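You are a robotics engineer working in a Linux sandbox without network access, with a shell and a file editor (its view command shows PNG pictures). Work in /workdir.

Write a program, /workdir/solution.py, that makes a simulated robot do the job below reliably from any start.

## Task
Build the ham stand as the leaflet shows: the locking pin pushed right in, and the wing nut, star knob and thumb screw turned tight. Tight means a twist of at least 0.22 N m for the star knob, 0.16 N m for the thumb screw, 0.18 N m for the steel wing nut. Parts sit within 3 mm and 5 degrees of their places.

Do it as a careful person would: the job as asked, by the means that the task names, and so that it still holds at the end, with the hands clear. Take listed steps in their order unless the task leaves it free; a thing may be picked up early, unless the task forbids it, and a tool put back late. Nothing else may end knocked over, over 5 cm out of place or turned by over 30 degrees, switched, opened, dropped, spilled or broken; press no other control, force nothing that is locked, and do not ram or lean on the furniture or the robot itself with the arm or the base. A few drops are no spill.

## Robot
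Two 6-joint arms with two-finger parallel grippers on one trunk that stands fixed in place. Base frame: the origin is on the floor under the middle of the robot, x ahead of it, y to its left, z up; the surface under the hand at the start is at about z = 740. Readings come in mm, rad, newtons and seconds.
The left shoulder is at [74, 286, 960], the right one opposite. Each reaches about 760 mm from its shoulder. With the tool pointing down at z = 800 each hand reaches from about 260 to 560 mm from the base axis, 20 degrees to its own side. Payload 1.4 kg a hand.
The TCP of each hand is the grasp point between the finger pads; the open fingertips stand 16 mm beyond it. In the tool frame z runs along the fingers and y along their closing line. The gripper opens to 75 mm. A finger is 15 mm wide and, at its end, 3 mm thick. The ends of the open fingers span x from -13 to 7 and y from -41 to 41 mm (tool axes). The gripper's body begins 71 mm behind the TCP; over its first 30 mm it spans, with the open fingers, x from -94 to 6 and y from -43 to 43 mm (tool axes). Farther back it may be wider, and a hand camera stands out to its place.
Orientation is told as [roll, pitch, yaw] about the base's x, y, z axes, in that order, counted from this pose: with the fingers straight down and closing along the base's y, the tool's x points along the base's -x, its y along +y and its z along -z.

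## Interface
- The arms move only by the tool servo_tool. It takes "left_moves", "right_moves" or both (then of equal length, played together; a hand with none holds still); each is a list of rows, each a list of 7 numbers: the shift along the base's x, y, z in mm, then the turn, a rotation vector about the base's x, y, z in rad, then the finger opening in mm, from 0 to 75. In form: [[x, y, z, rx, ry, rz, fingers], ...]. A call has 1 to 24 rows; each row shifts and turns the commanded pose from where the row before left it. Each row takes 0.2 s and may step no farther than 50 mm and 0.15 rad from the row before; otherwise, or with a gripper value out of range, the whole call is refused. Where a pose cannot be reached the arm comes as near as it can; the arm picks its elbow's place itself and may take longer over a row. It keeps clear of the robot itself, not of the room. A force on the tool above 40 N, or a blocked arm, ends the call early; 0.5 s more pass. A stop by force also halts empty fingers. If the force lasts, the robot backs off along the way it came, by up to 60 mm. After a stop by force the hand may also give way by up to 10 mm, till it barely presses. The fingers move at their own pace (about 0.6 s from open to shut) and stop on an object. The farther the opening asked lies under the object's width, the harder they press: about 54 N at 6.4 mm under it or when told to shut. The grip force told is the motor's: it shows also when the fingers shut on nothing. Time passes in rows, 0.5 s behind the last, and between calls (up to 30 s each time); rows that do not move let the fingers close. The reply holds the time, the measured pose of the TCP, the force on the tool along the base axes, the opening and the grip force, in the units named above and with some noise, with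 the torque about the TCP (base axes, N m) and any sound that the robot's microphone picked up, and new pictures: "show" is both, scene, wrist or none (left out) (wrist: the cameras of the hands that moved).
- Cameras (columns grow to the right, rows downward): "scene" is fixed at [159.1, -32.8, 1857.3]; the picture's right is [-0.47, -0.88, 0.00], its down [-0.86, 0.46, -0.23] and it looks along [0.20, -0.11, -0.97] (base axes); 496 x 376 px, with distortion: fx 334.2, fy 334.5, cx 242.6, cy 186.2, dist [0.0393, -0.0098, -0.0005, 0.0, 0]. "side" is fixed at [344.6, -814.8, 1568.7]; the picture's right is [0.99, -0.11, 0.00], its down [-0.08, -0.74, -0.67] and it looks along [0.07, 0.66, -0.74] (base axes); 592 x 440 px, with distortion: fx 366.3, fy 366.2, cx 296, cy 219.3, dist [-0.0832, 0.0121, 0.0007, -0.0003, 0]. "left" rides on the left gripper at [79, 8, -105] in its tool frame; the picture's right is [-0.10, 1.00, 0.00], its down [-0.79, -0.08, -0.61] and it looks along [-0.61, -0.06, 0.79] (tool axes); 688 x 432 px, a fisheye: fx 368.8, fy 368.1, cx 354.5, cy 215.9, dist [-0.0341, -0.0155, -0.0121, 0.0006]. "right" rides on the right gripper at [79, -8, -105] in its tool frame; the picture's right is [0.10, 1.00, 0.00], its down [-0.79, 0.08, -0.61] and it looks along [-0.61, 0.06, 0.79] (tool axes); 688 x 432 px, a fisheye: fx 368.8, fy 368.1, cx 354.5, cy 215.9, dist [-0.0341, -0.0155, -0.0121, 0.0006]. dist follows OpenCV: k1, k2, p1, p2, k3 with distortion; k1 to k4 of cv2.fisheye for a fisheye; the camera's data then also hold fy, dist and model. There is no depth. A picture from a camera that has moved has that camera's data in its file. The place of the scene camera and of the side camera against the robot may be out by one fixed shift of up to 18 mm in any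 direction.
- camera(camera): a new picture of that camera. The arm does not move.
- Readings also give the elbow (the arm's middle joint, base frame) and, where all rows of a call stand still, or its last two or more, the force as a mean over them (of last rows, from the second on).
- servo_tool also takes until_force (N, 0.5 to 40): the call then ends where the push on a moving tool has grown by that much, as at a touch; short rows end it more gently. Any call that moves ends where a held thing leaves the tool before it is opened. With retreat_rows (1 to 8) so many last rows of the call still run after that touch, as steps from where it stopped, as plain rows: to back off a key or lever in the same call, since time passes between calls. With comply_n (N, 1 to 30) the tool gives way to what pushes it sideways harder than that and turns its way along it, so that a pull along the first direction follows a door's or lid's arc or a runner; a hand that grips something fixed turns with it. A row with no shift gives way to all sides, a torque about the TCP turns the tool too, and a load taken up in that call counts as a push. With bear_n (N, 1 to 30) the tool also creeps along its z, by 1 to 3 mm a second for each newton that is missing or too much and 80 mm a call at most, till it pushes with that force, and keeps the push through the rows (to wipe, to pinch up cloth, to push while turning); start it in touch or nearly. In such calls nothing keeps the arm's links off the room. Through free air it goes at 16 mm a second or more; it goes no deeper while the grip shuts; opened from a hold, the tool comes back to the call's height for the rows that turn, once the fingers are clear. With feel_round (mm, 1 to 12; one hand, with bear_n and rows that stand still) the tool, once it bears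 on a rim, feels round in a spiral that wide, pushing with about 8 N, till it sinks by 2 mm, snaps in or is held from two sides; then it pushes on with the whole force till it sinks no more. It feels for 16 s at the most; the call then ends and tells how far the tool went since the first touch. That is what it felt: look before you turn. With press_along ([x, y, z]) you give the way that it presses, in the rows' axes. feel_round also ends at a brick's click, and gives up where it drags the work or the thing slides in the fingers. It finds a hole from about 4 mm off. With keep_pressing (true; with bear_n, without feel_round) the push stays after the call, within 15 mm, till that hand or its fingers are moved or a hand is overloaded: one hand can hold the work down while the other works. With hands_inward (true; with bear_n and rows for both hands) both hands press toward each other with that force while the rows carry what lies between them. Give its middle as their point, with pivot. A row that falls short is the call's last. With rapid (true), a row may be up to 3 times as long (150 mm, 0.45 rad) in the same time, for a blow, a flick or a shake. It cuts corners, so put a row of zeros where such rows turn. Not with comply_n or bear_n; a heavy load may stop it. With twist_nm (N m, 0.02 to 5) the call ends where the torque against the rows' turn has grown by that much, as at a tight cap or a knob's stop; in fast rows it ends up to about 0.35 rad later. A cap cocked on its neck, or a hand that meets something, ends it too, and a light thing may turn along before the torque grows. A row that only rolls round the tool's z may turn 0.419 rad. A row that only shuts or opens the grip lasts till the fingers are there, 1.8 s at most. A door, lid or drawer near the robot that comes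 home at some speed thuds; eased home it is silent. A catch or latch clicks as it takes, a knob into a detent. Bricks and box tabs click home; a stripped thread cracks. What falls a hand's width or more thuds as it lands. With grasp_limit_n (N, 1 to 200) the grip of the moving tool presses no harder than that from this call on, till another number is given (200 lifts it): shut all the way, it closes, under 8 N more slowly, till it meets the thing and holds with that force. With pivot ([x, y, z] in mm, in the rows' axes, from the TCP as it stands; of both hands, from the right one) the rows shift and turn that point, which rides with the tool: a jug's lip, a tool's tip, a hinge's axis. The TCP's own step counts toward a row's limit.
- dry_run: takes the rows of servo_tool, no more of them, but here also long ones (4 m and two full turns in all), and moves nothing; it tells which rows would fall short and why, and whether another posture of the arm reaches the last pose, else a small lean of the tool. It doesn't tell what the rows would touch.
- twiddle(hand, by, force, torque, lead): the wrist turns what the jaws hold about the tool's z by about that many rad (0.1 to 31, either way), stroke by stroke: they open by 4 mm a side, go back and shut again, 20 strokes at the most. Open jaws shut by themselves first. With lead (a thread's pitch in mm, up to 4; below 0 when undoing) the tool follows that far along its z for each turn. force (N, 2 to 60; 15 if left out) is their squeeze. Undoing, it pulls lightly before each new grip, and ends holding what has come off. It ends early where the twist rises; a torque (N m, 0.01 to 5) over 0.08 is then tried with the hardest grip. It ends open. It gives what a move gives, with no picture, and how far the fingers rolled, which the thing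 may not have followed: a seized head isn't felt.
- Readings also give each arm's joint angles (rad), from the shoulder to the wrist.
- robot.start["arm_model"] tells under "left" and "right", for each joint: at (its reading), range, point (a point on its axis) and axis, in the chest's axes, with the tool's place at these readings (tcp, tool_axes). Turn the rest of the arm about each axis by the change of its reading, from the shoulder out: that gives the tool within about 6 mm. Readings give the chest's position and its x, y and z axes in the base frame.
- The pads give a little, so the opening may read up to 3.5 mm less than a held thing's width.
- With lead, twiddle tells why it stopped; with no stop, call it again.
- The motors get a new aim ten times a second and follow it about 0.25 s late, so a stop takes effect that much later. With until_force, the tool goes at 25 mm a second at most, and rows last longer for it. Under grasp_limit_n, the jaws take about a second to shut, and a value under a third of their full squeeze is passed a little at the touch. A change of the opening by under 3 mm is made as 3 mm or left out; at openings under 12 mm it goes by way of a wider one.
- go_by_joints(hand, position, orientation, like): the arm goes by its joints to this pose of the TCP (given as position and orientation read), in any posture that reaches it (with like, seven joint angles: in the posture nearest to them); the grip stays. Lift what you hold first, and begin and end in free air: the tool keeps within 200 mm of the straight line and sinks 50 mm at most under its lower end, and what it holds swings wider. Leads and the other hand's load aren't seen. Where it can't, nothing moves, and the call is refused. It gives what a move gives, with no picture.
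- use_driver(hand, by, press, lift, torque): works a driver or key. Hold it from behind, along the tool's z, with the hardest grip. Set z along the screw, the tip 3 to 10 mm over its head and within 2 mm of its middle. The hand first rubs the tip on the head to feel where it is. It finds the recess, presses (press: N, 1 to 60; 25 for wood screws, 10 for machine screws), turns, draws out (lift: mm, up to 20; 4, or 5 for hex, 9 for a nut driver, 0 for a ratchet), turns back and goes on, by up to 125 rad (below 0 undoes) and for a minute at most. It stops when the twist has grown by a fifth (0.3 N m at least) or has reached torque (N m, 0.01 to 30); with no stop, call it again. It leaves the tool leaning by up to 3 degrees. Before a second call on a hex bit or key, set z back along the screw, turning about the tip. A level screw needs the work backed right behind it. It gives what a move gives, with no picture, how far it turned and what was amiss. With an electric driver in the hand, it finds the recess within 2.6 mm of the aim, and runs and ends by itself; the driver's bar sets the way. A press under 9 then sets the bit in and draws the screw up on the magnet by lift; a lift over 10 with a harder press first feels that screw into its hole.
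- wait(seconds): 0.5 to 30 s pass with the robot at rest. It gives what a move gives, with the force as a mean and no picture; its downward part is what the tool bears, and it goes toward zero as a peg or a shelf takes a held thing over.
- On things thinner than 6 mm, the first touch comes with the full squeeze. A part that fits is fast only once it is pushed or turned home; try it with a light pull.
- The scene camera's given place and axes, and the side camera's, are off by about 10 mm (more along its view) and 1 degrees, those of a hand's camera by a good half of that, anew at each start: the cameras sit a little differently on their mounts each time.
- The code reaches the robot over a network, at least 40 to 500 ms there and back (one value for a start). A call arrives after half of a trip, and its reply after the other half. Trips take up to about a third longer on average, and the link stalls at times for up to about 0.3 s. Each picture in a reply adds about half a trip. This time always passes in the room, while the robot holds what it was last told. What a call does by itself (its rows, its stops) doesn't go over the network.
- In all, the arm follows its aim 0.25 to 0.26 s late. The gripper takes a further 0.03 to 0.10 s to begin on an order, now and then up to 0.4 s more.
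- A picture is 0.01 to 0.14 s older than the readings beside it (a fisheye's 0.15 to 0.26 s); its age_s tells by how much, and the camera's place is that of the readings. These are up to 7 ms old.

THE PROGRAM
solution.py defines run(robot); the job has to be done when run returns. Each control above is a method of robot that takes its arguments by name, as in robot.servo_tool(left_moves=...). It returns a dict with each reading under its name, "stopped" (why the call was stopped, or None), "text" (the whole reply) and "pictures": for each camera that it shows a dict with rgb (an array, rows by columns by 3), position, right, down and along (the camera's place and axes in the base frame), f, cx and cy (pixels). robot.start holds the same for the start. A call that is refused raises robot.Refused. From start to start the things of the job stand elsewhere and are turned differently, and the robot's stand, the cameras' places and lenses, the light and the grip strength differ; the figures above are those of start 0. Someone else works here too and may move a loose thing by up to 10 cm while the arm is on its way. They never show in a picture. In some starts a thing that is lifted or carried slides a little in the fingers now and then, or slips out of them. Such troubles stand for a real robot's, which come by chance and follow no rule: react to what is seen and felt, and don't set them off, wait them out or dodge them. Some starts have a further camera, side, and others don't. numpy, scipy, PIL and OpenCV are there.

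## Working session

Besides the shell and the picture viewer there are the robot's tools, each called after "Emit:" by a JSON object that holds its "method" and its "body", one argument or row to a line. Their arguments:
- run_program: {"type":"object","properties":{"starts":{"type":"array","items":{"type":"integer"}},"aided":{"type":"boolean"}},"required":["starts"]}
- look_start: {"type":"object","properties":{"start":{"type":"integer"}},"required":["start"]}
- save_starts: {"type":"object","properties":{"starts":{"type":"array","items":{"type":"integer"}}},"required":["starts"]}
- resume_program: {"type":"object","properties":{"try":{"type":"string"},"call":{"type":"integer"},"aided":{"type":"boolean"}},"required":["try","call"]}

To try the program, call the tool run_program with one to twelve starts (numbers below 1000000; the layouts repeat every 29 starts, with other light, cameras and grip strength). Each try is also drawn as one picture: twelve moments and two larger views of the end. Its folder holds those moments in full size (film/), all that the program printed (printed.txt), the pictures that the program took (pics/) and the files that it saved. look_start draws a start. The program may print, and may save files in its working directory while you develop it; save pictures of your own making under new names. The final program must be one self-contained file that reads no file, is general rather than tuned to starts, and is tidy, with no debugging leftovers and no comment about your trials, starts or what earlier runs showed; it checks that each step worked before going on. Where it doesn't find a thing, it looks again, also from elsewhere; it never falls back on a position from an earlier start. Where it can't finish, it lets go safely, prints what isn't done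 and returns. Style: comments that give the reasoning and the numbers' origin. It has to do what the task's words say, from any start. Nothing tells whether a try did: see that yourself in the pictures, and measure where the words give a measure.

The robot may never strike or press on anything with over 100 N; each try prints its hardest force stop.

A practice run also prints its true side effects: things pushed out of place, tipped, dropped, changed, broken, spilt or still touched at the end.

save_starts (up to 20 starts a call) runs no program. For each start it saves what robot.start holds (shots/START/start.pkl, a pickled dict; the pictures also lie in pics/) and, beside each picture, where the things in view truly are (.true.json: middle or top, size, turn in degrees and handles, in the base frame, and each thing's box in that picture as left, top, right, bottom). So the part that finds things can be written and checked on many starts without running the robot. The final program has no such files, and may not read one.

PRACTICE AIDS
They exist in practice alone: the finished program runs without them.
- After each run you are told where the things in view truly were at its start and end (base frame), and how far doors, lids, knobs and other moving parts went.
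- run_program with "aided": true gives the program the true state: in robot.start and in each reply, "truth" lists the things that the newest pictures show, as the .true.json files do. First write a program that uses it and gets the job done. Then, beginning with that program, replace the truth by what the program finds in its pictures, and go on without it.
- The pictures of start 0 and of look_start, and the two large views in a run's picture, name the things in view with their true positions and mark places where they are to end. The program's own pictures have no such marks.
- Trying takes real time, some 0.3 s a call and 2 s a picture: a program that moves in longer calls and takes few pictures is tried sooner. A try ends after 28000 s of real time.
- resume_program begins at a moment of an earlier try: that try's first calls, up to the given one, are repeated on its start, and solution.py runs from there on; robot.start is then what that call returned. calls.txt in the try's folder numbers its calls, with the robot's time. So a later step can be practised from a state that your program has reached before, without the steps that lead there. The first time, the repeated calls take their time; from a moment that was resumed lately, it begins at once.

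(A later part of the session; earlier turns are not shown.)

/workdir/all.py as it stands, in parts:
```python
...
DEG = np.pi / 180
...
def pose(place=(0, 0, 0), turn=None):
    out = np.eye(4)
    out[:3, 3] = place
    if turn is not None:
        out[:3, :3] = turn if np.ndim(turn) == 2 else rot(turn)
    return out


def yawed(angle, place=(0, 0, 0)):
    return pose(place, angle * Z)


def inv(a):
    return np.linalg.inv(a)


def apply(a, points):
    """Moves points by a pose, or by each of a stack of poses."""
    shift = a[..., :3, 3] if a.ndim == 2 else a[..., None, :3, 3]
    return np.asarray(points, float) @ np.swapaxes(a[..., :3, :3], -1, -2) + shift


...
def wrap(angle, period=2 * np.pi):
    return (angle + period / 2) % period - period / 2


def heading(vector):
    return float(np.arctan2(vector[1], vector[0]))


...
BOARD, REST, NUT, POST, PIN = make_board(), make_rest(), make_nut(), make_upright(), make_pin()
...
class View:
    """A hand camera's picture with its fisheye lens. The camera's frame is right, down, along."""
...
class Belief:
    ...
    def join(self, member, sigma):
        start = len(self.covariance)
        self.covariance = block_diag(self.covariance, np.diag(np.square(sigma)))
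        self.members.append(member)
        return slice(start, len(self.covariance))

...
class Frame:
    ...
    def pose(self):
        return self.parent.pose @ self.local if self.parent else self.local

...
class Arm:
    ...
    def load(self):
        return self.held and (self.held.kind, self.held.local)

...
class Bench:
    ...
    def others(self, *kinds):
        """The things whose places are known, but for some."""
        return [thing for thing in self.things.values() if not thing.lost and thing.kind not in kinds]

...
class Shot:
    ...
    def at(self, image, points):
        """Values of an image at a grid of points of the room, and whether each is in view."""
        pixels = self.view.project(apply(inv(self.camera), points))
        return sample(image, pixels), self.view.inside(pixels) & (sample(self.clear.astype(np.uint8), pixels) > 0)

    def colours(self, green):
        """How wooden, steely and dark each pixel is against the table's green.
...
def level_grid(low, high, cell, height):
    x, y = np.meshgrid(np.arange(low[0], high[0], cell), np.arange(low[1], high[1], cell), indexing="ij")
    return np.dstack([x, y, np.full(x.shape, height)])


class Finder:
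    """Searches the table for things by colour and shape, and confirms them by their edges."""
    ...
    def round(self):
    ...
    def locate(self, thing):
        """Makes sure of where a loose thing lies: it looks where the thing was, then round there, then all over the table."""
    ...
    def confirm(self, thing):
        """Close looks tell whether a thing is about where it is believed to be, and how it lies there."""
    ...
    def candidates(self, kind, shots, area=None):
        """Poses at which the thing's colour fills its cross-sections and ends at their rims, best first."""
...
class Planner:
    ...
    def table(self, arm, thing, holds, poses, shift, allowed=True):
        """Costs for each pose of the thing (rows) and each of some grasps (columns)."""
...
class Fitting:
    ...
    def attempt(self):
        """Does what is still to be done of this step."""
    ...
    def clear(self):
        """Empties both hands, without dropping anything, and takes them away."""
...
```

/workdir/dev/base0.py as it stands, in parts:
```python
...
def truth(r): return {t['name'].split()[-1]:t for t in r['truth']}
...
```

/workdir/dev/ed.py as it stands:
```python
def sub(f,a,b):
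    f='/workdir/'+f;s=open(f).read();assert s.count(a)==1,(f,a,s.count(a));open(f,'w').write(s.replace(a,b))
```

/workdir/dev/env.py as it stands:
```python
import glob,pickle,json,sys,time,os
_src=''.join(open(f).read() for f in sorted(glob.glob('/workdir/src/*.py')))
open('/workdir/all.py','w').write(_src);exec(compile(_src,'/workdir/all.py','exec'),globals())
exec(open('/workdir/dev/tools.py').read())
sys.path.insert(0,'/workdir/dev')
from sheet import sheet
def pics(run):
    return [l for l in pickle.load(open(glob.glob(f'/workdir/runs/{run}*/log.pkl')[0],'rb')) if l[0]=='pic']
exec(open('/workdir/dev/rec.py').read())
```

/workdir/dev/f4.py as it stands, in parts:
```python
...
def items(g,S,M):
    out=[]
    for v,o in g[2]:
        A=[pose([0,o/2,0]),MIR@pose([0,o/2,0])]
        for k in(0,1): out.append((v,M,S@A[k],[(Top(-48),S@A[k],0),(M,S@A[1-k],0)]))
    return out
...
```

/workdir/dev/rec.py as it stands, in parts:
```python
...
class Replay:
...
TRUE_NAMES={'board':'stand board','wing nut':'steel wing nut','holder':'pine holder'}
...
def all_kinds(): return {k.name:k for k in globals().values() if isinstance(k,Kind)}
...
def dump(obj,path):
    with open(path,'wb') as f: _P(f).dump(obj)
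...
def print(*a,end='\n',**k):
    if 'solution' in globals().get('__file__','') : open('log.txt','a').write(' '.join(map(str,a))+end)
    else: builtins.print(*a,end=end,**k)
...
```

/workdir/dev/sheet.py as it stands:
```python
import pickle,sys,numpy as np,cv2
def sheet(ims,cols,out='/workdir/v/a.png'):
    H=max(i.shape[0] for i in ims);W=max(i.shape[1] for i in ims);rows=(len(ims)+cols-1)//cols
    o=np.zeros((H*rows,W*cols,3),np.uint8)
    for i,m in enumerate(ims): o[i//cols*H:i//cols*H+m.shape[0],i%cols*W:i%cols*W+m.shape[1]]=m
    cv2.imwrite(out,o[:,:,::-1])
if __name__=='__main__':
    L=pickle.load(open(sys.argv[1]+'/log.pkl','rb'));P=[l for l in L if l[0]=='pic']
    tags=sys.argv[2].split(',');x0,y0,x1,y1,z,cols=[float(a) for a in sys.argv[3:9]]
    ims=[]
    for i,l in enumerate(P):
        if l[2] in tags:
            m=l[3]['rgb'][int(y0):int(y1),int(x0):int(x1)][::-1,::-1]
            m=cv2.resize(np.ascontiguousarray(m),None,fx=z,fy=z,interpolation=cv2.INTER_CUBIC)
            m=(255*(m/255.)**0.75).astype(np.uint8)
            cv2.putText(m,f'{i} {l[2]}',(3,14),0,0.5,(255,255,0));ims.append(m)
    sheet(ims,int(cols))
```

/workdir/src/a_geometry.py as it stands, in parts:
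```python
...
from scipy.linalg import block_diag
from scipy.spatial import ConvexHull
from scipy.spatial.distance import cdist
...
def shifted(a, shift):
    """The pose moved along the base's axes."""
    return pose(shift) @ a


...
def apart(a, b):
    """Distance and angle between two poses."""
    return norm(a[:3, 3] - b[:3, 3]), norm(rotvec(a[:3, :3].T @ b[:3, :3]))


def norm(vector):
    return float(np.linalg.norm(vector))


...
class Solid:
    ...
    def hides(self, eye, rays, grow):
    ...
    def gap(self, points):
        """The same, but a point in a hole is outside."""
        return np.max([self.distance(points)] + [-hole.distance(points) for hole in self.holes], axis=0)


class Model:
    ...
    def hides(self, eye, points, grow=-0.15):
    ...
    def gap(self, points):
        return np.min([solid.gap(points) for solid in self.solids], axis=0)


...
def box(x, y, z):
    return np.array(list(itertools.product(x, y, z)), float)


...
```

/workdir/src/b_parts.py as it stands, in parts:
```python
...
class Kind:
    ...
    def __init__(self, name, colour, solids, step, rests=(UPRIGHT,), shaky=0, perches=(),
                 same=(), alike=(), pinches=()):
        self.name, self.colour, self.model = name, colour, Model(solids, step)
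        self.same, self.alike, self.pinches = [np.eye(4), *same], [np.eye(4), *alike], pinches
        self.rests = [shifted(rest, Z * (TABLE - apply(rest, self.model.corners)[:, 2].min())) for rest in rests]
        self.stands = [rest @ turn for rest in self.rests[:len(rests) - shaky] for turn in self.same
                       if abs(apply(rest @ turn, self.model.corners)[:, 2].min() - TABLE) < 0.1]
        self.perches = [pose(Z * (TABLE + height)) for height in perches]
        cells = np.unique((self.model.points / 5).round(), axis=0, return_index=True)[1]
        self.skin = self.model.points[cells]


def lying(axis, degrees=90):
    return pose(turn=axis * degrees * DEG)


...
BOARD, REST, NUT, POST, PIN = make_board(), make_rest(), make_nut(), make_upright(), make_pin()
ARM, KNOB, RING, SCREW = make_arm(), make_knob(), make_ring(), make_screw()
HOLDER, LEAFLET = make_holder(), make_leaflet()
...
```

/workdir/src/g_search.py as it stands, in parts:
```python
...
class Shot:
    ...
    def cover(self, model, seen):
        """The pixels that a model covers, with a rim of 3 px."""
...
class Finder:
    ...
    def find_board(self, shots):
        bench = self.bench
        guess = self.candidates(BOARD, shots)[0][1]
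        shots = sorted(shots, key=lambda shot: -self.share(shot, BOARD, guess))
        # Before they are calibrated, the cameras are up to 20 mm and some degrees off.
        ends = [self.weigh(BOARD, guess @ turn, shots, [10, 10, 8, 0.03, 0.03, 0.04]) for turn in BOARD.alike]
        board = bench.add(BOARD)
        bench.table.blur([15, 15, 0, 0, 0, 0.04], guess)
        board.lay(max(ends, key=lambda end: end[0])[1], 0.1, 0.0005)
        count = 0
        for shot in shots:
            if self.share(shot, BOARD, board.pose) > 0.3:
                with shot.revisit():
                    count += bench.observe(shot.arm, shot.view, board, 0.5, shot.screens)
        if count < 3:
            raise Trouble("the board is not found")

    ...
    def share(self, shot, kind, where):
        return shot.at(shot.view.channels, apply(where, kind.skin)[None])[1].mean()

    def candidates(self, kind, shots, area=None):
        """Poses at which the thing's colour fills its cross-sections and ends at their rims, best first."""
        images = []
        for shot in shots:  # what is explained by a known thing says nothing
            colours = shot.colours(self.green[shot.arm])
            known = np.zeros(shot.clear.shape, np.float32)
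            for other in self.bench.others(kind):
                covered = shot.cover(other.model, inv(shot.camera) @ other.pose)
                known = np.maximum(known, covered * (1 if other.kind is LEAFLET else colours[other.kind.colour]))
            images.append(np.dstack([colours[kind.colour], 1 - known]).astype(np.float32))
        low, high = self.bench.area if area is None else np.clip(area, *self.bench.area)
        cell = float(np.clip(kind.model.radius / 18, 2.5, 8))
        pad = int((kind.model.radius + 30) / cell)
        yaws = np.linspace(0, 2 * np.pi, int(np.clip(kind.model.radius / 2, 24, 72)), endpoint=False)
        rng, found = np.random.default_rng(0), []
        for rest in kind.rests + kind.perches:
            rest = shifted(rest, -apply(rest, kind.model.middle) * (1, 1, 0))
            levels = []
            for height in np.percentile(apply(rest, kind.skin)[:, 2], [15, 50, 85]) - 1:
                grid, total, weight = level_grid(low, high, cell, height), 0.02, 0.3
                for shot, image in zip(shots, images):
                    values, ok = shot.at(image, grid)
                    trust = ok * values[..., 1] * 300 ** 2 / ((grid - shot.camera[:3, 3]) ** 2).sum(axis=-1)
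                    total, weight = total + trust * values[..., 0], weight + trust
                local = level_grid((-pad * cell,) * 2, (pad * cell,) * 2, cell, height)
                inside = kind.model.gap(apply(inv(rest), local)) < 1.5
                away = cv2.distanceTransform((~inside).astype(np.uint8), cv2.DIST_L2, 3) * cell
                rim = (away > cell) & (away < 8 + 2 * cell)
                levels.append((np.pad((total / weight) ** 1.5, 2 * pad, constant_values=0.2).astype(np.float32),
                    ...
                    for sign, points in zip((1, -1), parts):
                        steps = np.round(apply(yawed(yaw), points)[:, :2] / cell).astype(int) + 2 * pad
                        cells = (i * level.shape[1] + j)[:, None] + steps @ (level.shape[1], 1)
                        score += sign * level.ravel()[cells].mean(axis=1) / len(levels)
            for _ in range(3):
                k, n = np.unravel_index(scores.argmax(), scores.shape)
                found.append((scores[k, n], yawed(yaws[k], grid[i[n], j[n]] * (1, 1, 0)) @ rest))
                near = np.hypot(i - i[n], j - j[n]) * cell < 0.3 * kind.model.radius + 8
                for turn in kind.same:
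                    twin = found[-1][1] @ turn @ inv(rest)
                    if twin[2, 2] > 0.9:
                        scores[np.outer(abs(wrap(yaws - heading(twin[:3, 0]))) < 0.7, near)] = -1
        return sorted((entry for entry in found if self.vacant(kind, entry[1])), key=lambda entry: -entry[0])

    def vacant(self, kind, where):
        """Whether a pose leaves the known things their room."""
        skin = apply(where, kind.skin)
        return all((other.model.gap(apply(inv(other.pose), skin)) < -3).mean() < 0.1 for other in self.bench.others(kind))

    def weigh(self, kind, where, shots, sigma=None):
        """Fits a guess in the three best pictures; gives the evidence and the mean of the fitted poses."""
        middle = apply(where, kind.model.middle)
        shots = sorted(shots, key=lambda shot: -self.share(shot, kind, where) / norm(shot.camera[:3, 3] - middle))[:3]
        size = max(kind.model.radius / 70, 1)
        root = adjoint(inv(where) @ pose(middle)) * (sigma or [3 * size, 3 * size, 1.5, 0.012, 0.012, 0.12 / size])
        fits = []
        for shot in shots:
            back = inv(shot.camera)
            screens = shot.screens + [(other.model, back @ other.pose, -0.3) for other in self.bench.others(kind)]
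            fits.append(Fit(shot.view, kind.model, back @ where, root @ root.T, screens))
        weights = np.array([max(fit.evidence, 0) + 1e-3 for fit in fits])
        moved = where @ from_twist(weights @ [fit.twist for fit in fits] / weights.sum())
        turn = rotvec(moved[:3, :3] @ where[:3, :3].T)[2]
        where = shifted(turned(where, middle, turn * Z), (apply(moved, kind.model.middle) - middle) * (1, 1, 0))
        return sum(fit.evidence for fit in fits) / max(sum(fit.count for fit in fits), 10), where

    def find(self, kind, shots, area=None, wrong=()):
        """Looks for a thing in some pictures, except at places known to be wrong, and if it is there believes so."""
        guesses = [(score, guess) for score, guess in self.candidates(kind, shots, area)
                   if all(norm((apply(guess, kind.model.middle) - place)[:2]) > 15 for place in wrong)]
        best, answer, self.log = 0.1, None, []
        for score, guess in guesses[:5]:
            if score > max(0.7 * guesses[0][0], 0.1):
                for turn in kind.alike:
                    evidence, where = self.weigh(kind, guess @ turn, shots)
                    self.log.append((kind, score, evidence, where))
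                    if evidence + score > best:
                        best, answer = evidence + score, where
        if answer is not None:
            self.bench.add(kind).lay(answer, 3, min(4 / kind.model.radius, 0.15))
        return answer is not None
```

View /workdir/v/a.png

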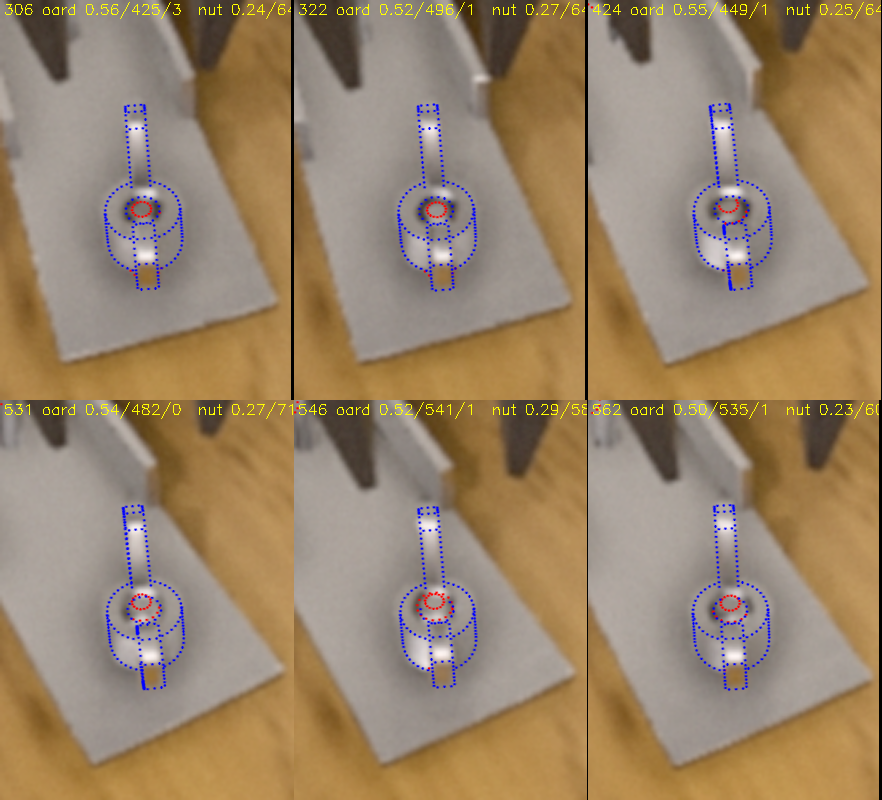

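```bash
cd /workdir/dev; export OMP_NUM_THREADS=1; cat > w3.py <<'E'
from env import *
R=Replay('065_start14')
for tag in ('hover7','placed7','trouble2'):
    W=load(f'/workdir/runs/065_start14/ck_{tag}.pkl',R)
    for a in W.bench.arms: print(tag,a.name,a.friction.state.T.round(3),(a.command-a.motors).round(3))
for i in (1359,1360,1361): print(R.all[i][2]['text'][:900])
E
python w3.py
```

```text
hover7 left [[ 0.009 -0.021  0.012 -0.013 -0.002  0.016]
 [ 0.988  0.9    0.98   1.093  0.971  1.05 ]] [ 0.002 -0.008 -0.011  0.041  0.01   0.003]
hover7 right [[-0.001 -0.01  -0.005 -0.003 -0.003  0.006]
 [ 1.003  0.933  0.755  1.228  1.116  0.858]] [-0.007  0.011 -0.02   0.017  0.01   0.016]
placed7 left [[ 0.014 -0.04   0.062 -0.077 -0.007  0.053]
 [ 0.995  0.783  1.158  1.128  0.964  1.096]] [ 0.014 -0.038  0.062 -0.087 -0.008  0.052]
placed7 right [[ 0.002 -0.007  0.003  0.    -0.001  0.001]
 [ 1.034  1.091  0.919  1.257  1.116  0.862]] [ 0.002 -0.009  0.003 -0.002 -0.     0.001]
trouble2 left [[ 0.022  0.002 -0.004 -0.011  0.014  0.032]
 [ 0.987  0.82   1.15   1.123  0.969  1.086]] [ 0.019  0.003 -0.023  0.028  0.013  0.029]
trouble2 right [[-0.004 -0.005 -0.002 -0.001  0.    -0.003]
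 [ 1.05   1.091  0.911  1.257  1.113  0.87 ]] [-0.011 -0.018  0.014  0.015 -0.012 -0.013]
clock: 3239.8
left_position: [612.8, -107.4, 1110.4]
left_orientation: [-1.338, -0.735, 0.934]
left_ft_force: [3.3, -2.9, 1.5]
left_torque: [0.0, 0.04, -0.04]
left_opening: 50.1
left_gripper_force: 0.1
left_joint angles: [0.621, 0.759, 0.0, 0.935, 0.051, 1.709, 0.846]
left_elbow: [223.9, 183.2, 1151.9]
right_position: [268.2, -378.8, 1017.1]
right_orientation: [-0.007, -0.183, -0.4]
right_ft_force: [2.0, 0.5, 1.0]
right_torque: [0.01, 0.01, -0.04]
right_opening: 49.9
right_gripper_force: 0.1
right_joint angles: [-0.358, -0.178, 0.0, 1.822, 1.314, 1.585, 0.04]
right_elbow: [35.1, -290.9, 1220.0]
left joints allow a turn about the tool's z of: [2.793, -1.222]
chest position: [-0.1, 0.1, 959.7]
chest axes: [[1.0, 0.0, 0.0], [0.0, 1.0, 0.0], [0.0, 0.0, 1.0]]
clock: 3244.8
left_position: [488.6, -159.9, 1046.5]
left_orientation: [-1.848, -1.475, 1.773]
left_ft_force: [0.4, -0.8, 1.4]
left_torque: [0.02, -0.01, -0.04]
left_opening: 50.1
left_gripper_force: 0.0
left_joint angles: [1.037, 0.747, 0.0, 1.351, -0.572, 2.534, 0.056]
left_elbow: [161.1, 127.9, 1153.9]
right_position: [267.8, -378.8, 1017.0]
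right_orientation: [-0.007, -0.183, -0.4]
right_ft_force: [1.2, -0.3, 0.5]
right_torque: [0.02, -0.01, 0.0]
right_opening: 49.9
right_gripper_force: 0.0
right_joint angles: [-0.36, -0.178, 0.0, 1.824, 1.314, 1.585, 0.04]
right_elbow: [35.1, -290.9, 1220.0]
left joints allow a turn about the tool's z of: [2.094, -1.92]
chest position: [-0.1, 0.1, 959.7]
chest axes: [[1.0, 0.0, 0.0], [0.0, 1.0, 0.0], [0.0, 0.0, 1.0]]
clock: 3245.7
left_position: [487.2, -160.4, 1047.8]
left_orientation: [-1.939, -1.434, 1.86]
left_ft_force: [2.1, -1.8, -0.3]
left_torque: [0.01, 0.02, 0.01]
left_opening: 50.1
left_gripper_force: 0.0
left_joint angles: [1.04, 0.745, 0.0, 1.377, -0.637, 2.532, 0.056]
left_elbow: [161.1, 129.0, 1154.1]
right_position: [267.7, -378.9, 1016.9]
right_orientation: [-0.007, -0.183, -0.4]
right_ft_force: [1.5, 0.9, 0.8]
right_torque: [-0.02, -0.03, -0.02]
right_opening: 49.9
right_gripper_force: 0.1
right_joint angles: [-0.36, -0.178, 0.0, 1.824, 1.314, 1.585, 0.04]
right_elbow: [35.1, -290.9, 1220.0]
left joints allow a turn about the tool's z of: [2.094, -1.92]
chest position: [-0.1, 0.1, 959.7]
chest axes: [[1.0, 0.0, 0.0], [0.0, 1.0, 0.0], [0.0, 0.0, 1.0]]
```

```bash
cd /workdir; cp -r src old/src_ctx8; cd dev; export OMP_NUM_THREADS=1; mkdir -p looks; cat > w4.py <<'E'
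# collects the close looks of confirm() from replays
from env import *
class Got(BaseException): pass
def grab(run,tag,limit):
    R=Replay(run);W=load(f'/workdir/runs/{run}/ck_{tag}.pkl',R)
    R.log=R.all[:W.ckcall+1]
    for l in R.log:
        for t in l[2].get('truth',[]): R.truth[t['name']]=t
    F=W.finder;n=[0];orig=Finder.find
    def find(self,kind,shots,area=None,wrong=()):
        if kind is not BOARD and area is not None and not wrong:
            for s in shots: s.png={**s.view.picture,'rgb':cv2.imencode('.png',s.view.rgb)[1]}
            dump((W,kind,shots,area,dict(R.truth)),f'looks/{run}_{tag}_{n[0]}.pkl');n[0]+=1
            if n[0]>=limit: raise Got
        return orig(self,kind,shots,area,wrong)
    Finder.find=find
    try:
        step=W.steps[W.done]
        if 'trouble' in tag: step.clear();F.locate(W.bench.things[BOARD])
        step.attempt()
    except (Got,EndOfLog,Trouble) as e: pass
    Finder.find=orig
    print(run,tag,n[0],flush=True)
for f in sorted(glob.glob('/workdir/runs/065_*/ck_begin*.pkl'))[int(sys.argv[1])::2]:
    run=f.split('/')[-2];tag=f.split('ck_')[-1][:-4]
    grab(run,tag,3 if tag=='begin1' and run.split('start')[1] in('4','5','16','20','11') else 1)
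E
(python w4.py 0 > w4a.txt 2>&1 &) ; python w4.py 1 > w4b.txt 2>&1; sleep 20; tail -n 3 w4a.txt w4b.txt; ls looks | wc -l
```

```text
==> w4a.txt <==
065_start5 begin2 1
065_start5 begin4 1
065_start5 begin6 1

==> w4b.txt <==
065_start5 begin3 1
065_start5 begin5 1
065_start5 begin7 1
62
```

```bash
cd /workdir/dev; export OMP_NUM_THREADS=1; cat > w5.py <<'E'
from env import *
def loadlook(f):
    W,kind,shots,area,truth=load(f,None)
    for s in shots: s.view=View({**s.png,'rgb':cv2.imdecode(s.png['rgb'],-1)})
    return W,kind,shots,area,truth
def true_pose(W,truth,kind):
    "true middle and yaw carried into the belief's frame by the board"
    b=truth['stand board'];T=W.bench.things[BOARD].pose@inv(yawed(b['yaw']*DEG,(*b['centre'][:2],740)));t=truth[TRUE_NAMES.get(kind.name,kind.name)]
    return apply(T,t['centre']),t['yaw']+heading(T[:3,0])/DEG,t['tilt']
if __name__=='__main__':
    out=[]
    for f in sorted(glob.glob('looks/*begin1_0.pkl')):
        W,kind,shots,area,truth=loadlook(f);F=W.finder;c,yaw,tilt=true_pose(W,truth,kind)
        th=W.bench.things[kind]
        C=F.candidates(kind,shots,area)
        print(f,len(shots),[s.arm.name for s in shots],'prior',(th.middle-c).round(),round(wrap(heading(th.pose[:3,0])/DEG-yaw,360)))
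        print('   ',' | '.join(f'{s:.2f} {(apply(g,kind.model.middle)-c).round()} {wrap(heading(g[:3,0])/DEG-yaw,360):.0f}' for s,g in C))
        for s in shots:
            grid=level_grid(c[:2]-40,c[:2]+40,.5,748);v,ok=s.at(s.view.rgb,grid);m=s.at(s.colours(F.green[s.arm])['steel'].astype(np.float32),grid)[0]
            out.append(np.hstack([v,np.dstack([m*255]*3).astype(np.uint8)]))
    sheet(out,4)
E
python w5.py
```

```text
looks/065_start10_begin1_0.pkl 2 ['right', 'right'] prior [-1. -2.  1.] 0
    0.50 [7. 2. 1.] -35 | 0.47 [7. 9. 1.] 160 | 0.46 [2. 7. 1.] -140 | 0.41 [7. 7. 4.] 160 | 0.34 [10.  9.  4.] 70 | 0.32 [5. 4. 4.] -65
looks/065_start11_begin1_0.pkl 2 ['right', 'right'] prior [-1. -3.  0.] -3
    0.48 [-10.  -2.   0.] 163 | 0.47 [-2. -7.  0.] 28 | 0.47 [-5. -2.  0.] 118 | 0.41 [-7. -7.  4.] -137 | 0.38 [-2. -5.  4.] -2 | 0.30 [ -5. -10.   4.] -92
looks/065_start13_begin1_0.pkl 2 ['right', 'right'] prior [-1.  0.  1.] 1
    0.49 [ 8. 11.  1.] -177 | 0.48 [5. 8. 1.] 138 | 0.46 [0. 8. 1.] 48 | 0.41 [ 5. 13.  5.] -162 | 0.36 [ 5. 11.  5.] -117 | 0.33 [-5. -9.  5.] -27
looks/065_start14_begin1_0.pkl 2 ['right', 'left'] prior [ 1. -0.  0.] -1
    0.51 [4. 1. 0.] -2 | 0.45 [9. 3. 0.] -92 | 0.43 [7. 3. 0.] -47 | 0.36 [ 9. -2.  4.] -47 | 0.32 [9. 1. 4.] 43 | 0.28 [7. 3. 4.] -2
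looks/065_start16_begin1_0.pkl 2 ['right', 'right'] prior [ 6.  2. -0.] 81
    0.49 [7. 0. 3.] 24 | 0.49 [ 9. -2. -0.] 174 | 0.46 [ 7.  5. -0.] 24 | 0.45 [ 7. -2. -0.] 129 | 0.39 [-1.  0.  3.] -21 | 0.36 [9. 5. 3.] -111
looks/065_start17_begin1_0.pkl 2 ['right', 'right'] prior [1. 1. 0.] -1
    0.56 [-1.  4.  0.] -7 | 0.52 [-4.  7.  0.] -52 | 0.52 [ 6. -3.  0.] 158 | 0.48 [1. 2. 4.] -7 | 0.42 [6. 2. 4.] 38 | 0.42 [-6.  4.  4.] -52
looks/065_start1_begin1_0.pkl 2 ['left', 'left'] prior [-25.  77.   1.] 8
    0.06 [-64.  48.   4.] -116 | 0.05 [-64.  93.   4.] -101 | 0.05 [-64.  63.   4.] -101 | 0.05 [-24.  88.   1.] 109 | 0.05 [-62.  90.   1.] 94 | 0.05 [-64.  90.   1.] 19
looks/065_start20_begin1_0.pkl 2 ['right', 'right'] prior [-1. -2.  0.] 0
    0.43 [-5.  8.  0.] 148 | 0.42 [-12.   3.   0.] 28 | 0.41 [-5. 11.  0.] -167 | 0.37 [ 0. -4.  4.] -2 | 0.35 [-10.   8.   4.] 28 | 0.30 [ 5. -7.  4.] -47
looks/065_start4_begin1_0.pkl 2 ['left', 'left'] prior [1. 2. 1.] -2
    0.48 [ 9. -2.  1.] -38 | 0.46 [4. 1. 4.] -8 | 0.45 [ 4. -2.  1.] -83 | 0.43 [-8. -2.  1.] 157 | 0.40 [7. 1. 4.] -53 | 0.39 [ 7. -2.  4.] -98
looks/065_start5_begin1_0.pkl 2 ['right', 'right'] prior [ 4.  3. -0.] 26
    0.46 [ 8.  7. -0.] 21 | 0.46 [15. -1. -0.] -159 | 0.45 [10. -3. -0.] 156 | 0.35 [13.  2.  4.] 36 | 0.34 [-7. -1.  4.] 126 | 0.33 [-5. -1.  4.] -9
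```

View /workdir/v/a.png

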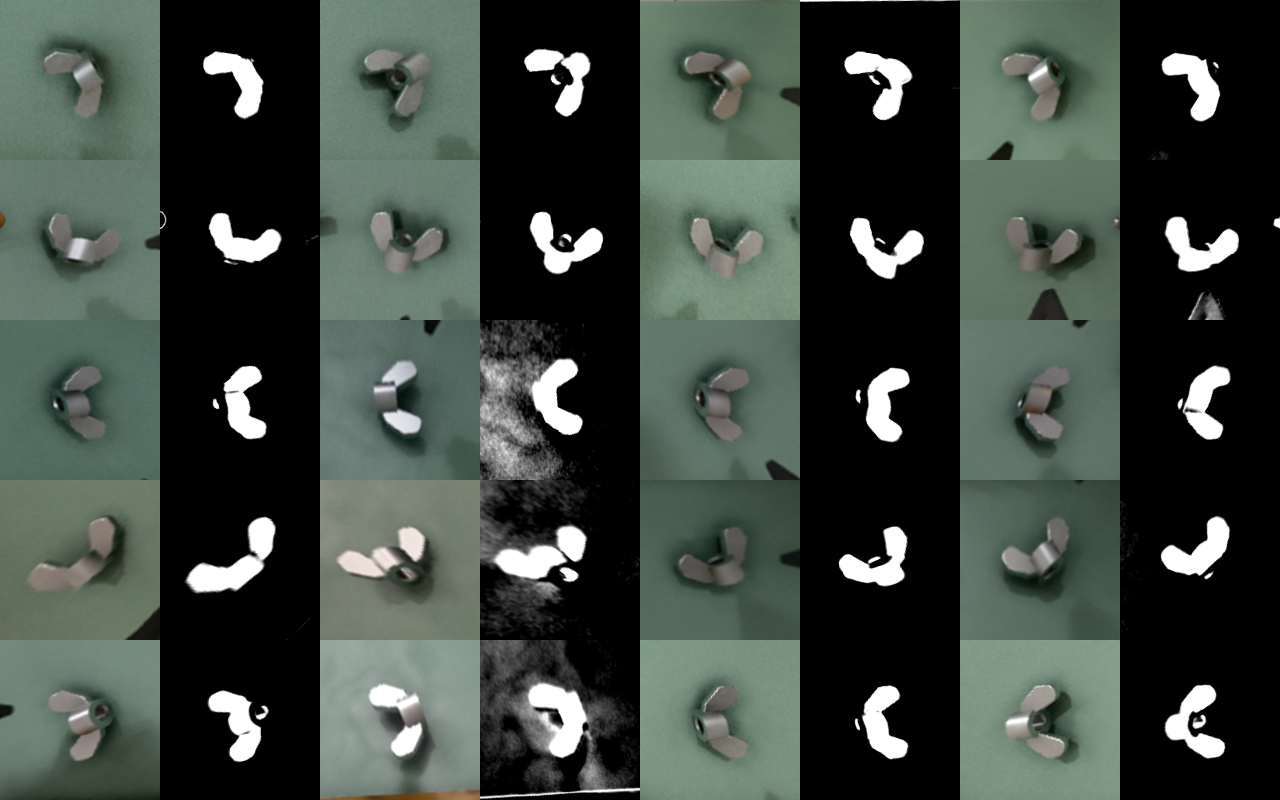

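```bash
cd /workdir/dev; cat s2.py; ls ../runs/02[678]_*/shots.pkl | wc -l; export OMP_NUM_THREADS=1; python - <<'E'
from env import *
for k in all_kinds().values(): print(k.name,round(k.model.radius,1),len(k.skin))
E
```

```text
from env import *
from multiprocessing import Pool
ORDER=(LEAFLET,HOLDER,ARM,POST,PIN,RING,REST,KNOB,SCREW,NUT)
def one(k):
    F,shots,truth=load_shots(f'02[678]_start{k}');B=F.bench;t0=time.process_time();info={}
    cache=f'/workdir/dev/cache/{k}.pkl';old=pickle.load(open(cache,'rb')) if os.path.exists(cache) else {}
    for kind in ORDER:
        if KINDS and kind.name not in KINDS and kind.name in old: B.add(kind).lay(old[kind.name],3,.1)
        elif kind is LEAFLET: F.find_leaflet(shots);info[kind]=[]
        else: F.find(kind,shots);info[kind]=F.log
    pickle.dump({kk.name:t.pose for kk,t in B.things.items()},open(cache,'wb'))
    P=[(t,truth[TRUE_NAMES.get(t.kind.name,t.kind.name)]) for t in B.things.values() if TRUE_NAMES.get(t.kind.name,t.kind.name) in truth]
    a=np.array([t.middle[0]+1j*t.middle[1] for t,_ in P]);b=np.array([u['centre'][0]+1j*u['centre'][1] for _,u in P]);w=np.array([t.kind is not LEAFLET for t,_ in P])*1.
    for _ in range(8):
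        ca,cb=w@a/w.sum(),w@b/w.sum();r=w@((b-cb)*np.conj(a-ca));r/=abs(r)+1e-9;d=(a-ca)*r+cb-b;w=1/(1+abs(d)**2/4)
    out=[]
    def off(kind,where):
        u=truth[TRUE_NAMES.get(kind.name,kind.name)];m=apply(where,kind.model.middle);return np.hypot(abs(((m[0]+1j*m[1])-ca)*r+cb-complex(*u["centre"][:2])),m[2]-u['centre'][2])
    for kind,log in info.items():
        log=sorted(log,key=lambda e:-e[1]-e[2]);t=B.things.get(kind);u=truth[TRUE_NAMES.get(kind.name,kind.name)]
        dy=t and wrap((heading(t.pose[:3,0])+np.angle(r))/DEG-u['yaw']-30*(kind is KNOB),{KNOB:60,POST:90,NUT:180,SCREW:180,RING:180}.get(kind,360))
        if not t or off(kind,t.pose)>(20 if kind is LEAFLET else 7) or abs(dy)>(35 if kind is NUT else 8):
            out.append(f'{kind.name} dy {dy or 0:.0f} '+' '.join(f'({s:.2f} {e:.2f} {off(kind,wh):.0f})' for _,s,e,wh in log[:4]))
        elif KINDS and log: out.append(f'ok {log[0][1]:.2f} {log[0][2]:.2f}')
    return f'{k} '+' | '.join(out)
KINDS=[a for a in sys.argv[1:] if not a.isdigit()]
if __name__=='__main__':
    os.makedirs('cache',exist_ok=True)
    with Pool(2) as p:
        for s in p.imap(one,[int(a) for a in sys.argv[1:] if a.isdigit()] or range(29)): print(s,flush=True)
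29
board 217.3 838
spiked rest 84.7 388
wing nut 19.2 46
upright 94.3 264
locking pin 44.5 153
wooden arm 68.7 220
star knob 21.9 233
hoof ring 54.0 376
thumb screw 34.7 119
holder 105.5 332
leaflet 282.8 488
```

```bash
cd /workdir; export OMP_NUM_THREADS=1; python - <<'E'
import sys;sys.path.insert(0,'dev')
from ed import sub
f='src/g_search.py'
sub(f,'''    def candidates(self, kind, shots, area=None):
        """Poses at which the thing's colour fills its cross-sections and ends at their rims, best first."""
        images = []
        for shot in shots:  # what is explained by a known thing says nothing
            colours = shot.colours(self.green[shot.arm])
            known = np.zeros(shot.clear.shape, np.float32)
            for other in self.bench.others(kind):
                covered = shot.cover(other.model, inv(shot.camera) @ other.pose)
                known = np.maximum(known, covered * (1 if other.kind is LEAFLET else colours[other.kind.colour]))
            images.append(np.dstack([colours[kind.colour], 1 - known]).astype(np.float32))
        low, high''','''    def best_shots(self, kind, where, shots, count=3):
        middle = apply(where, kind.model.middle)
        return sorted(shots, key=lambda shot: -self.share(shot, kind, where) / norm(shot.camera[:3, 3] - middle))[:count]

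    def paint(self, kind, shots):
        """For each picture, where it has a thing's colour, and where that counts: what a known thing explains says nothing."""
        images = {}
        for shot in shots:
            colours = shot.colours(self.green[shot.arm])
            known = np.zeros(shot.clear.shape, np.float32)
            for other in self.bench.others(kind):
                covered = shot.cover(other.model, inv(shot.camera) @ other.pose)
                known = np.maximum(known, covered * (1 if other.kind is LEAFLET else colours[other.kind.colour]))
            images[shot] = np.dstack([colours[kind.colour], 1 - known]).astype(np.float32)
        return images

    def candidates(self, kind, images, area=None):
        """Poses at which the thing's colour fills its cross-sections and ends at their rims, best first."""
        low, high''')
sub(f,"for shot, image in zip(shots, images):","for shot, image in images.items():")
sub(f,"guess = self.candidates(BOARD, shots)[0][1]","guess = self.candidates(BOARD, self.paint(BOARD, shots))[0][1]")
sub(f,'''        shots = sorted(shots, key=lambda shot: -self.share(shot, kind, where) / norm(shot.camera[:3, 3] - middle))[:3]
        size =''','''        size =''')
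sub(f,'''        fits = []
        for shot in shots:
            back''','''        fits = []
        for shot in self.best_shots(kind, where, shots):
            back''')
sub(f,'''    def vacant(self''','''    def overlaps(self, kind, poses, shot, image, cell, reach):
        """How well the outlines of some poses cover the thing's colour in a picture (0 to 1), for each shift on the table.

        Gives also the share of each pose that the picture shows.
        """
        eye, middle, points = shot.camera[:3, 3], apply(poses[0], kind.model.middle), apply(poses, kind.cloud)
        shown = np.ones(points.shape[:2], bool)
        for other in self.bench.others(kind):
            back = inv(other.pose)
            shown[shown] = ~other.model.hides(apply(back, eye), apply(back, points[shown]))
        # Outline and colour are both cast onto the level through the thing's middle.
        flat = eye + (points - eye) * (middle[2] - eye[2]) / (points[..., 2:] - eye[2]).clip(max=-20)
        cells = ((flat - middle)[..., :2] / cell).round().astype(int).clip(-60, 60)
        half = abs(cells).max() + 6
        size = (half + reach + 0.5) * cell
        values, ok = shot.at(image, level_grid(middle[:2] - size + cell / 2, middle[:2] + size, cell, middle[2]))
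        trust = ok * values[..., 1]
        maps, shares = [], []
        for where, some in zip(cells + half, shown):
            mask = np.zeros((2 * half + 1,) * 2, np.float32)
            mask[tuple(where[some].T)] = 1
            mask = cv2.morphologyEx(mask, cv2.MORPH_CLOSE, np.ones((3, 3)))
            common, own, near = (cv2.matchTemplate(a, b, cv2.TM_CCORR) for a, b in (
                (trust * values[..., 0], mask), (trust, mask), (trust * values[..., 0], cv2.dilate(mask, np.ones((13, 13))))))
            maps.append(common / (own + near - common + 5))
            shares.append(some.mean() * own[reach, reach] / (mask.sum() + 1))
        return np.array(maps), np.array(shares)

    def silhouettes(self, kind, guess, images):
        """Poses near a guess whose outlines match the pictures, best first."""
        cell, found = kind.model.radius / 14, []
        reach, slip = int(6 + 8 / cell), 2 * round(4 / cell) + 1  # the cameras' places disagree by up to 4 mm
        yaws, shots = np.arange(0, 360, 10) * DEG, self.best_shots(kind, guess, images, 4)
        for rest in kind.rests + kind.perches:
            rest = shifted(rest, -apply(rest, kind.model.middle) * (1, 1, 0))
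            poses = np.array([yawed(yaw, apply(guess, kind.model.middle) * (1, 1, 0)) @ rest for yaw in yaws])
            total, weight = 0, 0.2
            for shot in shots:
                maps, shares = self.overlaps(kind, poses, shot, images[shot], cell, reach)
                maps = 0.9 * maximum_filter(maps, (1, slip, slip)) + 0.1 * maps
                total, weight = total + maps * shares[:, None, None], weight + shares[:, None, None]
            scores = total / weight
            for _ in range(2):
                k, i, j = np.unravel_index(scores.argmax(), scores.shape)
                found.append((scores[k, i, j], shifted(poses[k], cell * np.array([i - reach, j - reach, 0]))))
                scores[self.twins(kind, rest, yaws, yaws[k])] = 0
        return found

    def twins(self, kind, rest, yaws, yaw):
        """Which turns of a thing on the table are much the same as this one."""
        twins = [yawed(yaw) @ rest @ turn @ inv(rest) for turn in kind.same]
        return np.any([abs(wrap(yaws - heading(twin[:3, 0]))) < 0.7 for twin in twins if twin[2, 2] > 0.9], axis=0)

    def vacant(self''')
sub(f,'''                for turn in kind.same:
                    twin = found[-1][1] @ turn @ inv(rest)
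                    if twin[2, 2] > 0.9:
                        scores[np.outer(abs(wrap(yaws - heading(twin[:3, 0]))) < 0.7, near)] = -1
''','''                scores[np.outer(self.twins(kind, rest, yaws, yaws[k]), near)] = -1
''')
sub(f,'''        guesses = [(score, guess) for score, guess in self.candidates(kind, shots, area)
                   if all(norm((apply(guess, kind.model.middle) - place)[:2]) > 15 for place in wrong)]
        best, answer, self.log = 0.1, None, []
        for score, guess in guesses[:5]:
            if score > max(0.7 * guesses[0][0], 0.1):''','''        def away(guess, places):
            return all(norm((apply(guess, kind.model.middle) - place)[:2]) > 12 for place in places)
        images = self.paint(kind, shots)
        guesses = [(score, guess) for score, guess in self.candidates(kind, images, area) if score > 0.08 and away(guess, wrong)]
        if kind.model.radius < 60:  # cross-sections tell where a small thing is, but not how it lies
            rough, guesses, done = guesses, [], []
            for _, guess in rough:
                if away(guess, done):
                    done.append(apply(guess, kind.model.middle))
                    guesses += self.silhouettes(kind, guess, images)
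            guesses = sorted((entry for entry in guesses if self.vacant(kind, entry[1])), key=lambda entry: -entry[0])
        best, answer, self.log = 0.1, None, []
        for score, guess in guesses[:5]:
            if score > max(0.7 * guesses[0][0], 0.1):''')
sub('src/a_geometry.py','from scipy.spatial import ConvexHull','from scipy.ndimage import maximum_filter\nfrom scipy.spatial import ConvexHull')
sub('src/b_parts.py','''        self.skin = self.model.points[cells]
''','''        self.skin = self.model.points[cells]
        # Points all over its surface, a fifteenth of its radius apart.
        step = self.model.radius / 15
        grid = self.model.middle + step * box(*[range(-15, 16)] * 3)
        self.cloud = grid[abs(self.model.gap(grid) + 0.25 * step) < 0.6 * step]
''')
E
cd dev; cat > w6.py <<'E'
from w5 import *
from multiprocessing import Pool
def one(f):
    W,kind,shots,area,truth=loadlook(f);F=W.finder;c,yaw,tilt=true_pose(W,truth,kind);t0=time.process_time()
    F.find(kind,shots,area);P={KNOB:60,POST:90,NUT:360,SCREW:360,RING:180}.get(kind,360)
    return f'{f[15:-4]:16s} {kind.name[-5:]} {time.process_time()-t0:.1f}s '+' | '.join(f'{s:.2f} {e:.2f} d{norm(apply(g,kind.model.middle)-c):.0f} {wrap(heading(g[:3,0])/DEG-yaw,P):.0f}' for _,s,e,g in sorted(F.log,key=lambda e:-e[1]-e[2])[:4])
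with Pool(2) as p:
    for s in p.imap(one,sorted(sum((glob.glob(f'looks/*{a}*') for a in sys.argv[1:]),[]))): print(s,flush=True)
E
python - <<'E'
from env import *
for k in all_kinds().values(): print(k.name,len(k.cloud),end='; ')
E
python w6.py begin1 begin3 begin5 begin6 begin7
```

```text
board 726; spiked rest 412; wing nut 1041; upright 479; locking pin 428; wooden arm 855; star knob 3121; hoof ring 1390; thumb screw 549; holder 1523; leaflet 1724; 10_begin1_0      g nut 2.5s 0.66 0.05 d2 2
10_begin3_0      g pin 1.6s 0.71 0.44 d2 0
11_begin1_0      g nut 2.3s 0.69 0.04 d1 -0 | 0.49 -0.16 d5 10
11_begin1_1      g nut 6.0s 0.73 0.10 d2 -0 | 0.73 0.11 d2 -1
11_begin1_2      g nut 2.3s 0.68 0.06 d0 1
11_begin3_0      g pin 1.2s 0.79 0.28 d4 0
11_begin5_0       knob 4.4s 0.68 0.29 d3 -29 | 0.68 0.28 d3 -29 | 0.67 0.28 d3 -29 | 0.67 -0.09 d3 -13
11_begin6_0       ring 2.3s 0.66 0.28 d3 -0 | 0.64 -0.19 d9 86
11_begin7_0      screw 9.5s 0.68 0.23 d2 0 | 0.60 0.22 d1 0 | 0.55 0.21 d1 0 | 0.54 -0.13 d32 -117
13_begin1_0      g nut 4.5s 0.67 0.08 d1 -1 | 0.66 0.08 d1 -1
14_begin1_0      g nut 2.2s 0.68 0.10 d3 0
14_begin3_0      g pin 2.9s 0.65 0.48 d1 -1 | 0.63 0.48 d1 -1 | 0.61 0.48 d1 -1
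14_begin5_0       knob 4.5s 0.74 0.30 d3 29 | 0.71 0.30 d3 29 | 0.72 0.30 d3 29 | 0.74 -0.03 d4 -5
14_begin6_0       ring 2.9s 0.54 0.27 d3 -1 | 0.53 -0.23 d15 77
14_begin7_0      screw 8.2s 0.66 0.25 d3 0 | 0.66 0.25 d3 0 | 0.51 0.22 d3 0 | 0.49 -0.15 d35 -128
16_begin1_0      g nut 2.2s 0.63 0.14 d1 -1 | 0.45 -0.16 d4 170
16_begin1_1      g nut 11.7s 0.68 0.10 d1 -0 | 0.67 0.11 d1 -0 | 0.48 -0.10 d5 -46
16_begin1_2      g nut 2.2s 0.61 0.10 d1 -1 | 0.45 -0.13 d6 40
17_begin1_0      g nut 2.2s 0.68 0.12 d2 0 | 0.52 -0.18 d4 -2
17_begin3_0      g pin 2.5s 0.71 0.32 d3 0 | 0.71 0.31 d3 0 | 0.53 -0.12 d49 116
17_begin5_0       knob 3.9s 0.76 0.24 d3 -30 | 0.75 0.24 d3 -30 | 0.74 0.24 d3 -30 | 0.75 -0.10 d2 -2
17_begin6_0       ring 4.8s 0.65 0.28 d2 -1 | 0.61 0.27 d2 -1 | 0.61 -0.20 d7 83 | 0.56 -0.19 d4 73
17_begin7_0      screw 11.5s 0.62 0.23 d2 -1 | 0.57 0.21 d2 -1 | 0.55 0.23 d2 -1 | 0.52 -0.12 d39 140
1_begin1_0       g nut 0.2s 
20_begin1_0      g nut 4.4s 0.69 0.06 d2 3 | 0.67 0.07 d2 3
20_begin1_1      g nut 9.1s 0.74 0.11 d1 -1
20_begin1_2      g nut 4.6s 0.61 0.14 d1 2 | 0.60 0.14 d1 2
4_begin1_0       g nut 5.4s 0.58 0.16 d1 0 | 0.57 0.16 d1 0 | 0.45 -0.13 d5 -3 | 0.43 -0.12 d5 -0
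4_begin1_1       g nut 6.7s 0.68 0.14 d1 0
4_begin1_2       g nut 2.4s 0.69 0.12 d2 -1
4_begin3_0       g pin 2.9s 0.74 0.38 d1 -1 | 0.74 0.38 d1 -1
4_begin5_0        knob 4.5s 0.75 0.31 d3 29 | 0.74 0.31 d3 29 | 0.72 0.31 d3 29 | 0.75 -0.08 d3 5
4_begin6_0        ring 6.1s 0.71 0.24 d4 -1 | 0.71 0.24 d4 -1 | 0.69 0.24 d4 -1 | 0.55 -0.22 d3 44
4_begin7_0       screw 12.2s 0.62 0.17 d2 -0 | 0.61 0.17 d2 -0 | 0.49 0.15 d2 -0 | 0.46 -0.15 d36 130
5_begin1_0       g nut 4.3s 0.68 0.07 d1 0 | 0.67 0.07 d1 0
5_begin1_1       g nut 5.6s 0.73 0.15 d1 -1
5_begin1_2       g nut 2.0s 0.68 0.14 d2 0
5_begin3_0       g pin 1.6s 0.74 0.34 d1 -0
5_begin5_0        knob 3.7s 0.70 0.29 d1 30 | 0.69 0.29 d1 30 | 0.68 0.28 d1 30 | 0.70 -0.05 d1 8
5_begin6_0        ring 4.0s 0.71 0.27 d3 0 | 0.68 0.27 d3 0 | 0.64 -0.22 d6 -71 | 0.58 -0.21 d3 -49
5_begin7_0       screw 12.1s 0.62 0.19 d1 0 | 0.57 0.18 d1 0 | 0.52 0.17 d1 0 | 0.46 -0.14 d43 177
```

```bash
cd /workdir/dev; export OMP_NUM_THREADS=1; cat > w7.py <<'E'
from w5 import *
import cProfile,pstats
W,kind,shots,area,truth=loadlook('looks/065_start5_begin7_0.pkl')
cProfile.run('W.finder.find(kind,shots,area)','/tmp/p');pstats.Stats('/tmp/p').sort_stats('tottime').print_stats(8)
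E
python w7.py | tail -16; time python s2.py "thumb screw" "wing nut" "hoof ring"
```

```text
         255252 function calls (253812 primitive calls) in 11.796 seconds

   Ordered by: internal time
   List reduced from 311 to 8 due to restriction <8>

   ncalls  tottime  percall  cumtime  percall filename:lineno(function)
     2592    8.720    0.003    8.720    0.003 {matchTemplate}
    11735    0.758    0.000    0.758    0.000 {method 'reduce' of 'numpy.ufunc' objects}
     1305    0.418    0.000    0.859    0.001 /workdir/all.py:127(span)
      890    0.282    0.000    1.452    0.002 /workdir/all.py:182(hides)
       24    0.279    0.012   10.644    0.444 /workdir/all.py:1664(overlaps)
       20    0.166    0.008    0.241    0.012 /workdir/all.py:563(search)
     2904    0.152    0.000    0.165    0.000 /workdir/all.py:51(apply)
        1    0.125    0.125    0.273    0.273 /workdir/all.py:1623(candidates)

multiprocessing.pool.RemoteTraceback: 
"""
Traceback (most recent call last):
  File "/workdir/dev/s2.py", line 10, in one
    else: F.find(kind,shots);info[kind]=F.log
          ~~~~~~^^^^^^^^^^^^
  File "/workdir/all.py", line 1742, in find
    images = self.paint(kind, shots)
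  File "/workdir/all.py", line 1617, in paint
    for other in self.bench.others(kind):
                 ~~~~~~~~~~~~~~~~~^^^^^^
  File "/workdir/all.py", line 1129, in others
    return [thing for thing in self.things.values() if not thing.lost and thing.kind not in kinds]
                                                           ^^^^^^^^^^
AttributeError: 'Thing' object has no attribute 'lost'. Did you mean: 'lose'?
"""

The above exception was the direct cause of the following exception:

Traceback (most recent call last):
  File "/workdir/dev/s2.py", line 30, in <module>
    for s in p.imap(one,[int(a) for a in sys.argv[1:] if a.isdigit()] or range(29)): print(s,flush=True)
             ~~~~~~^^^^^^^^^^^^^^^^^^^^^^^^^^^^^^^^^^^^^^^^^^^^^^^^^^^^^^^^^^^^^^^^
AttributeError: 'Thing' object has no attribute 'lost'

real	0m2.153s
user	0m1.932s
sys	0m0.681s
```

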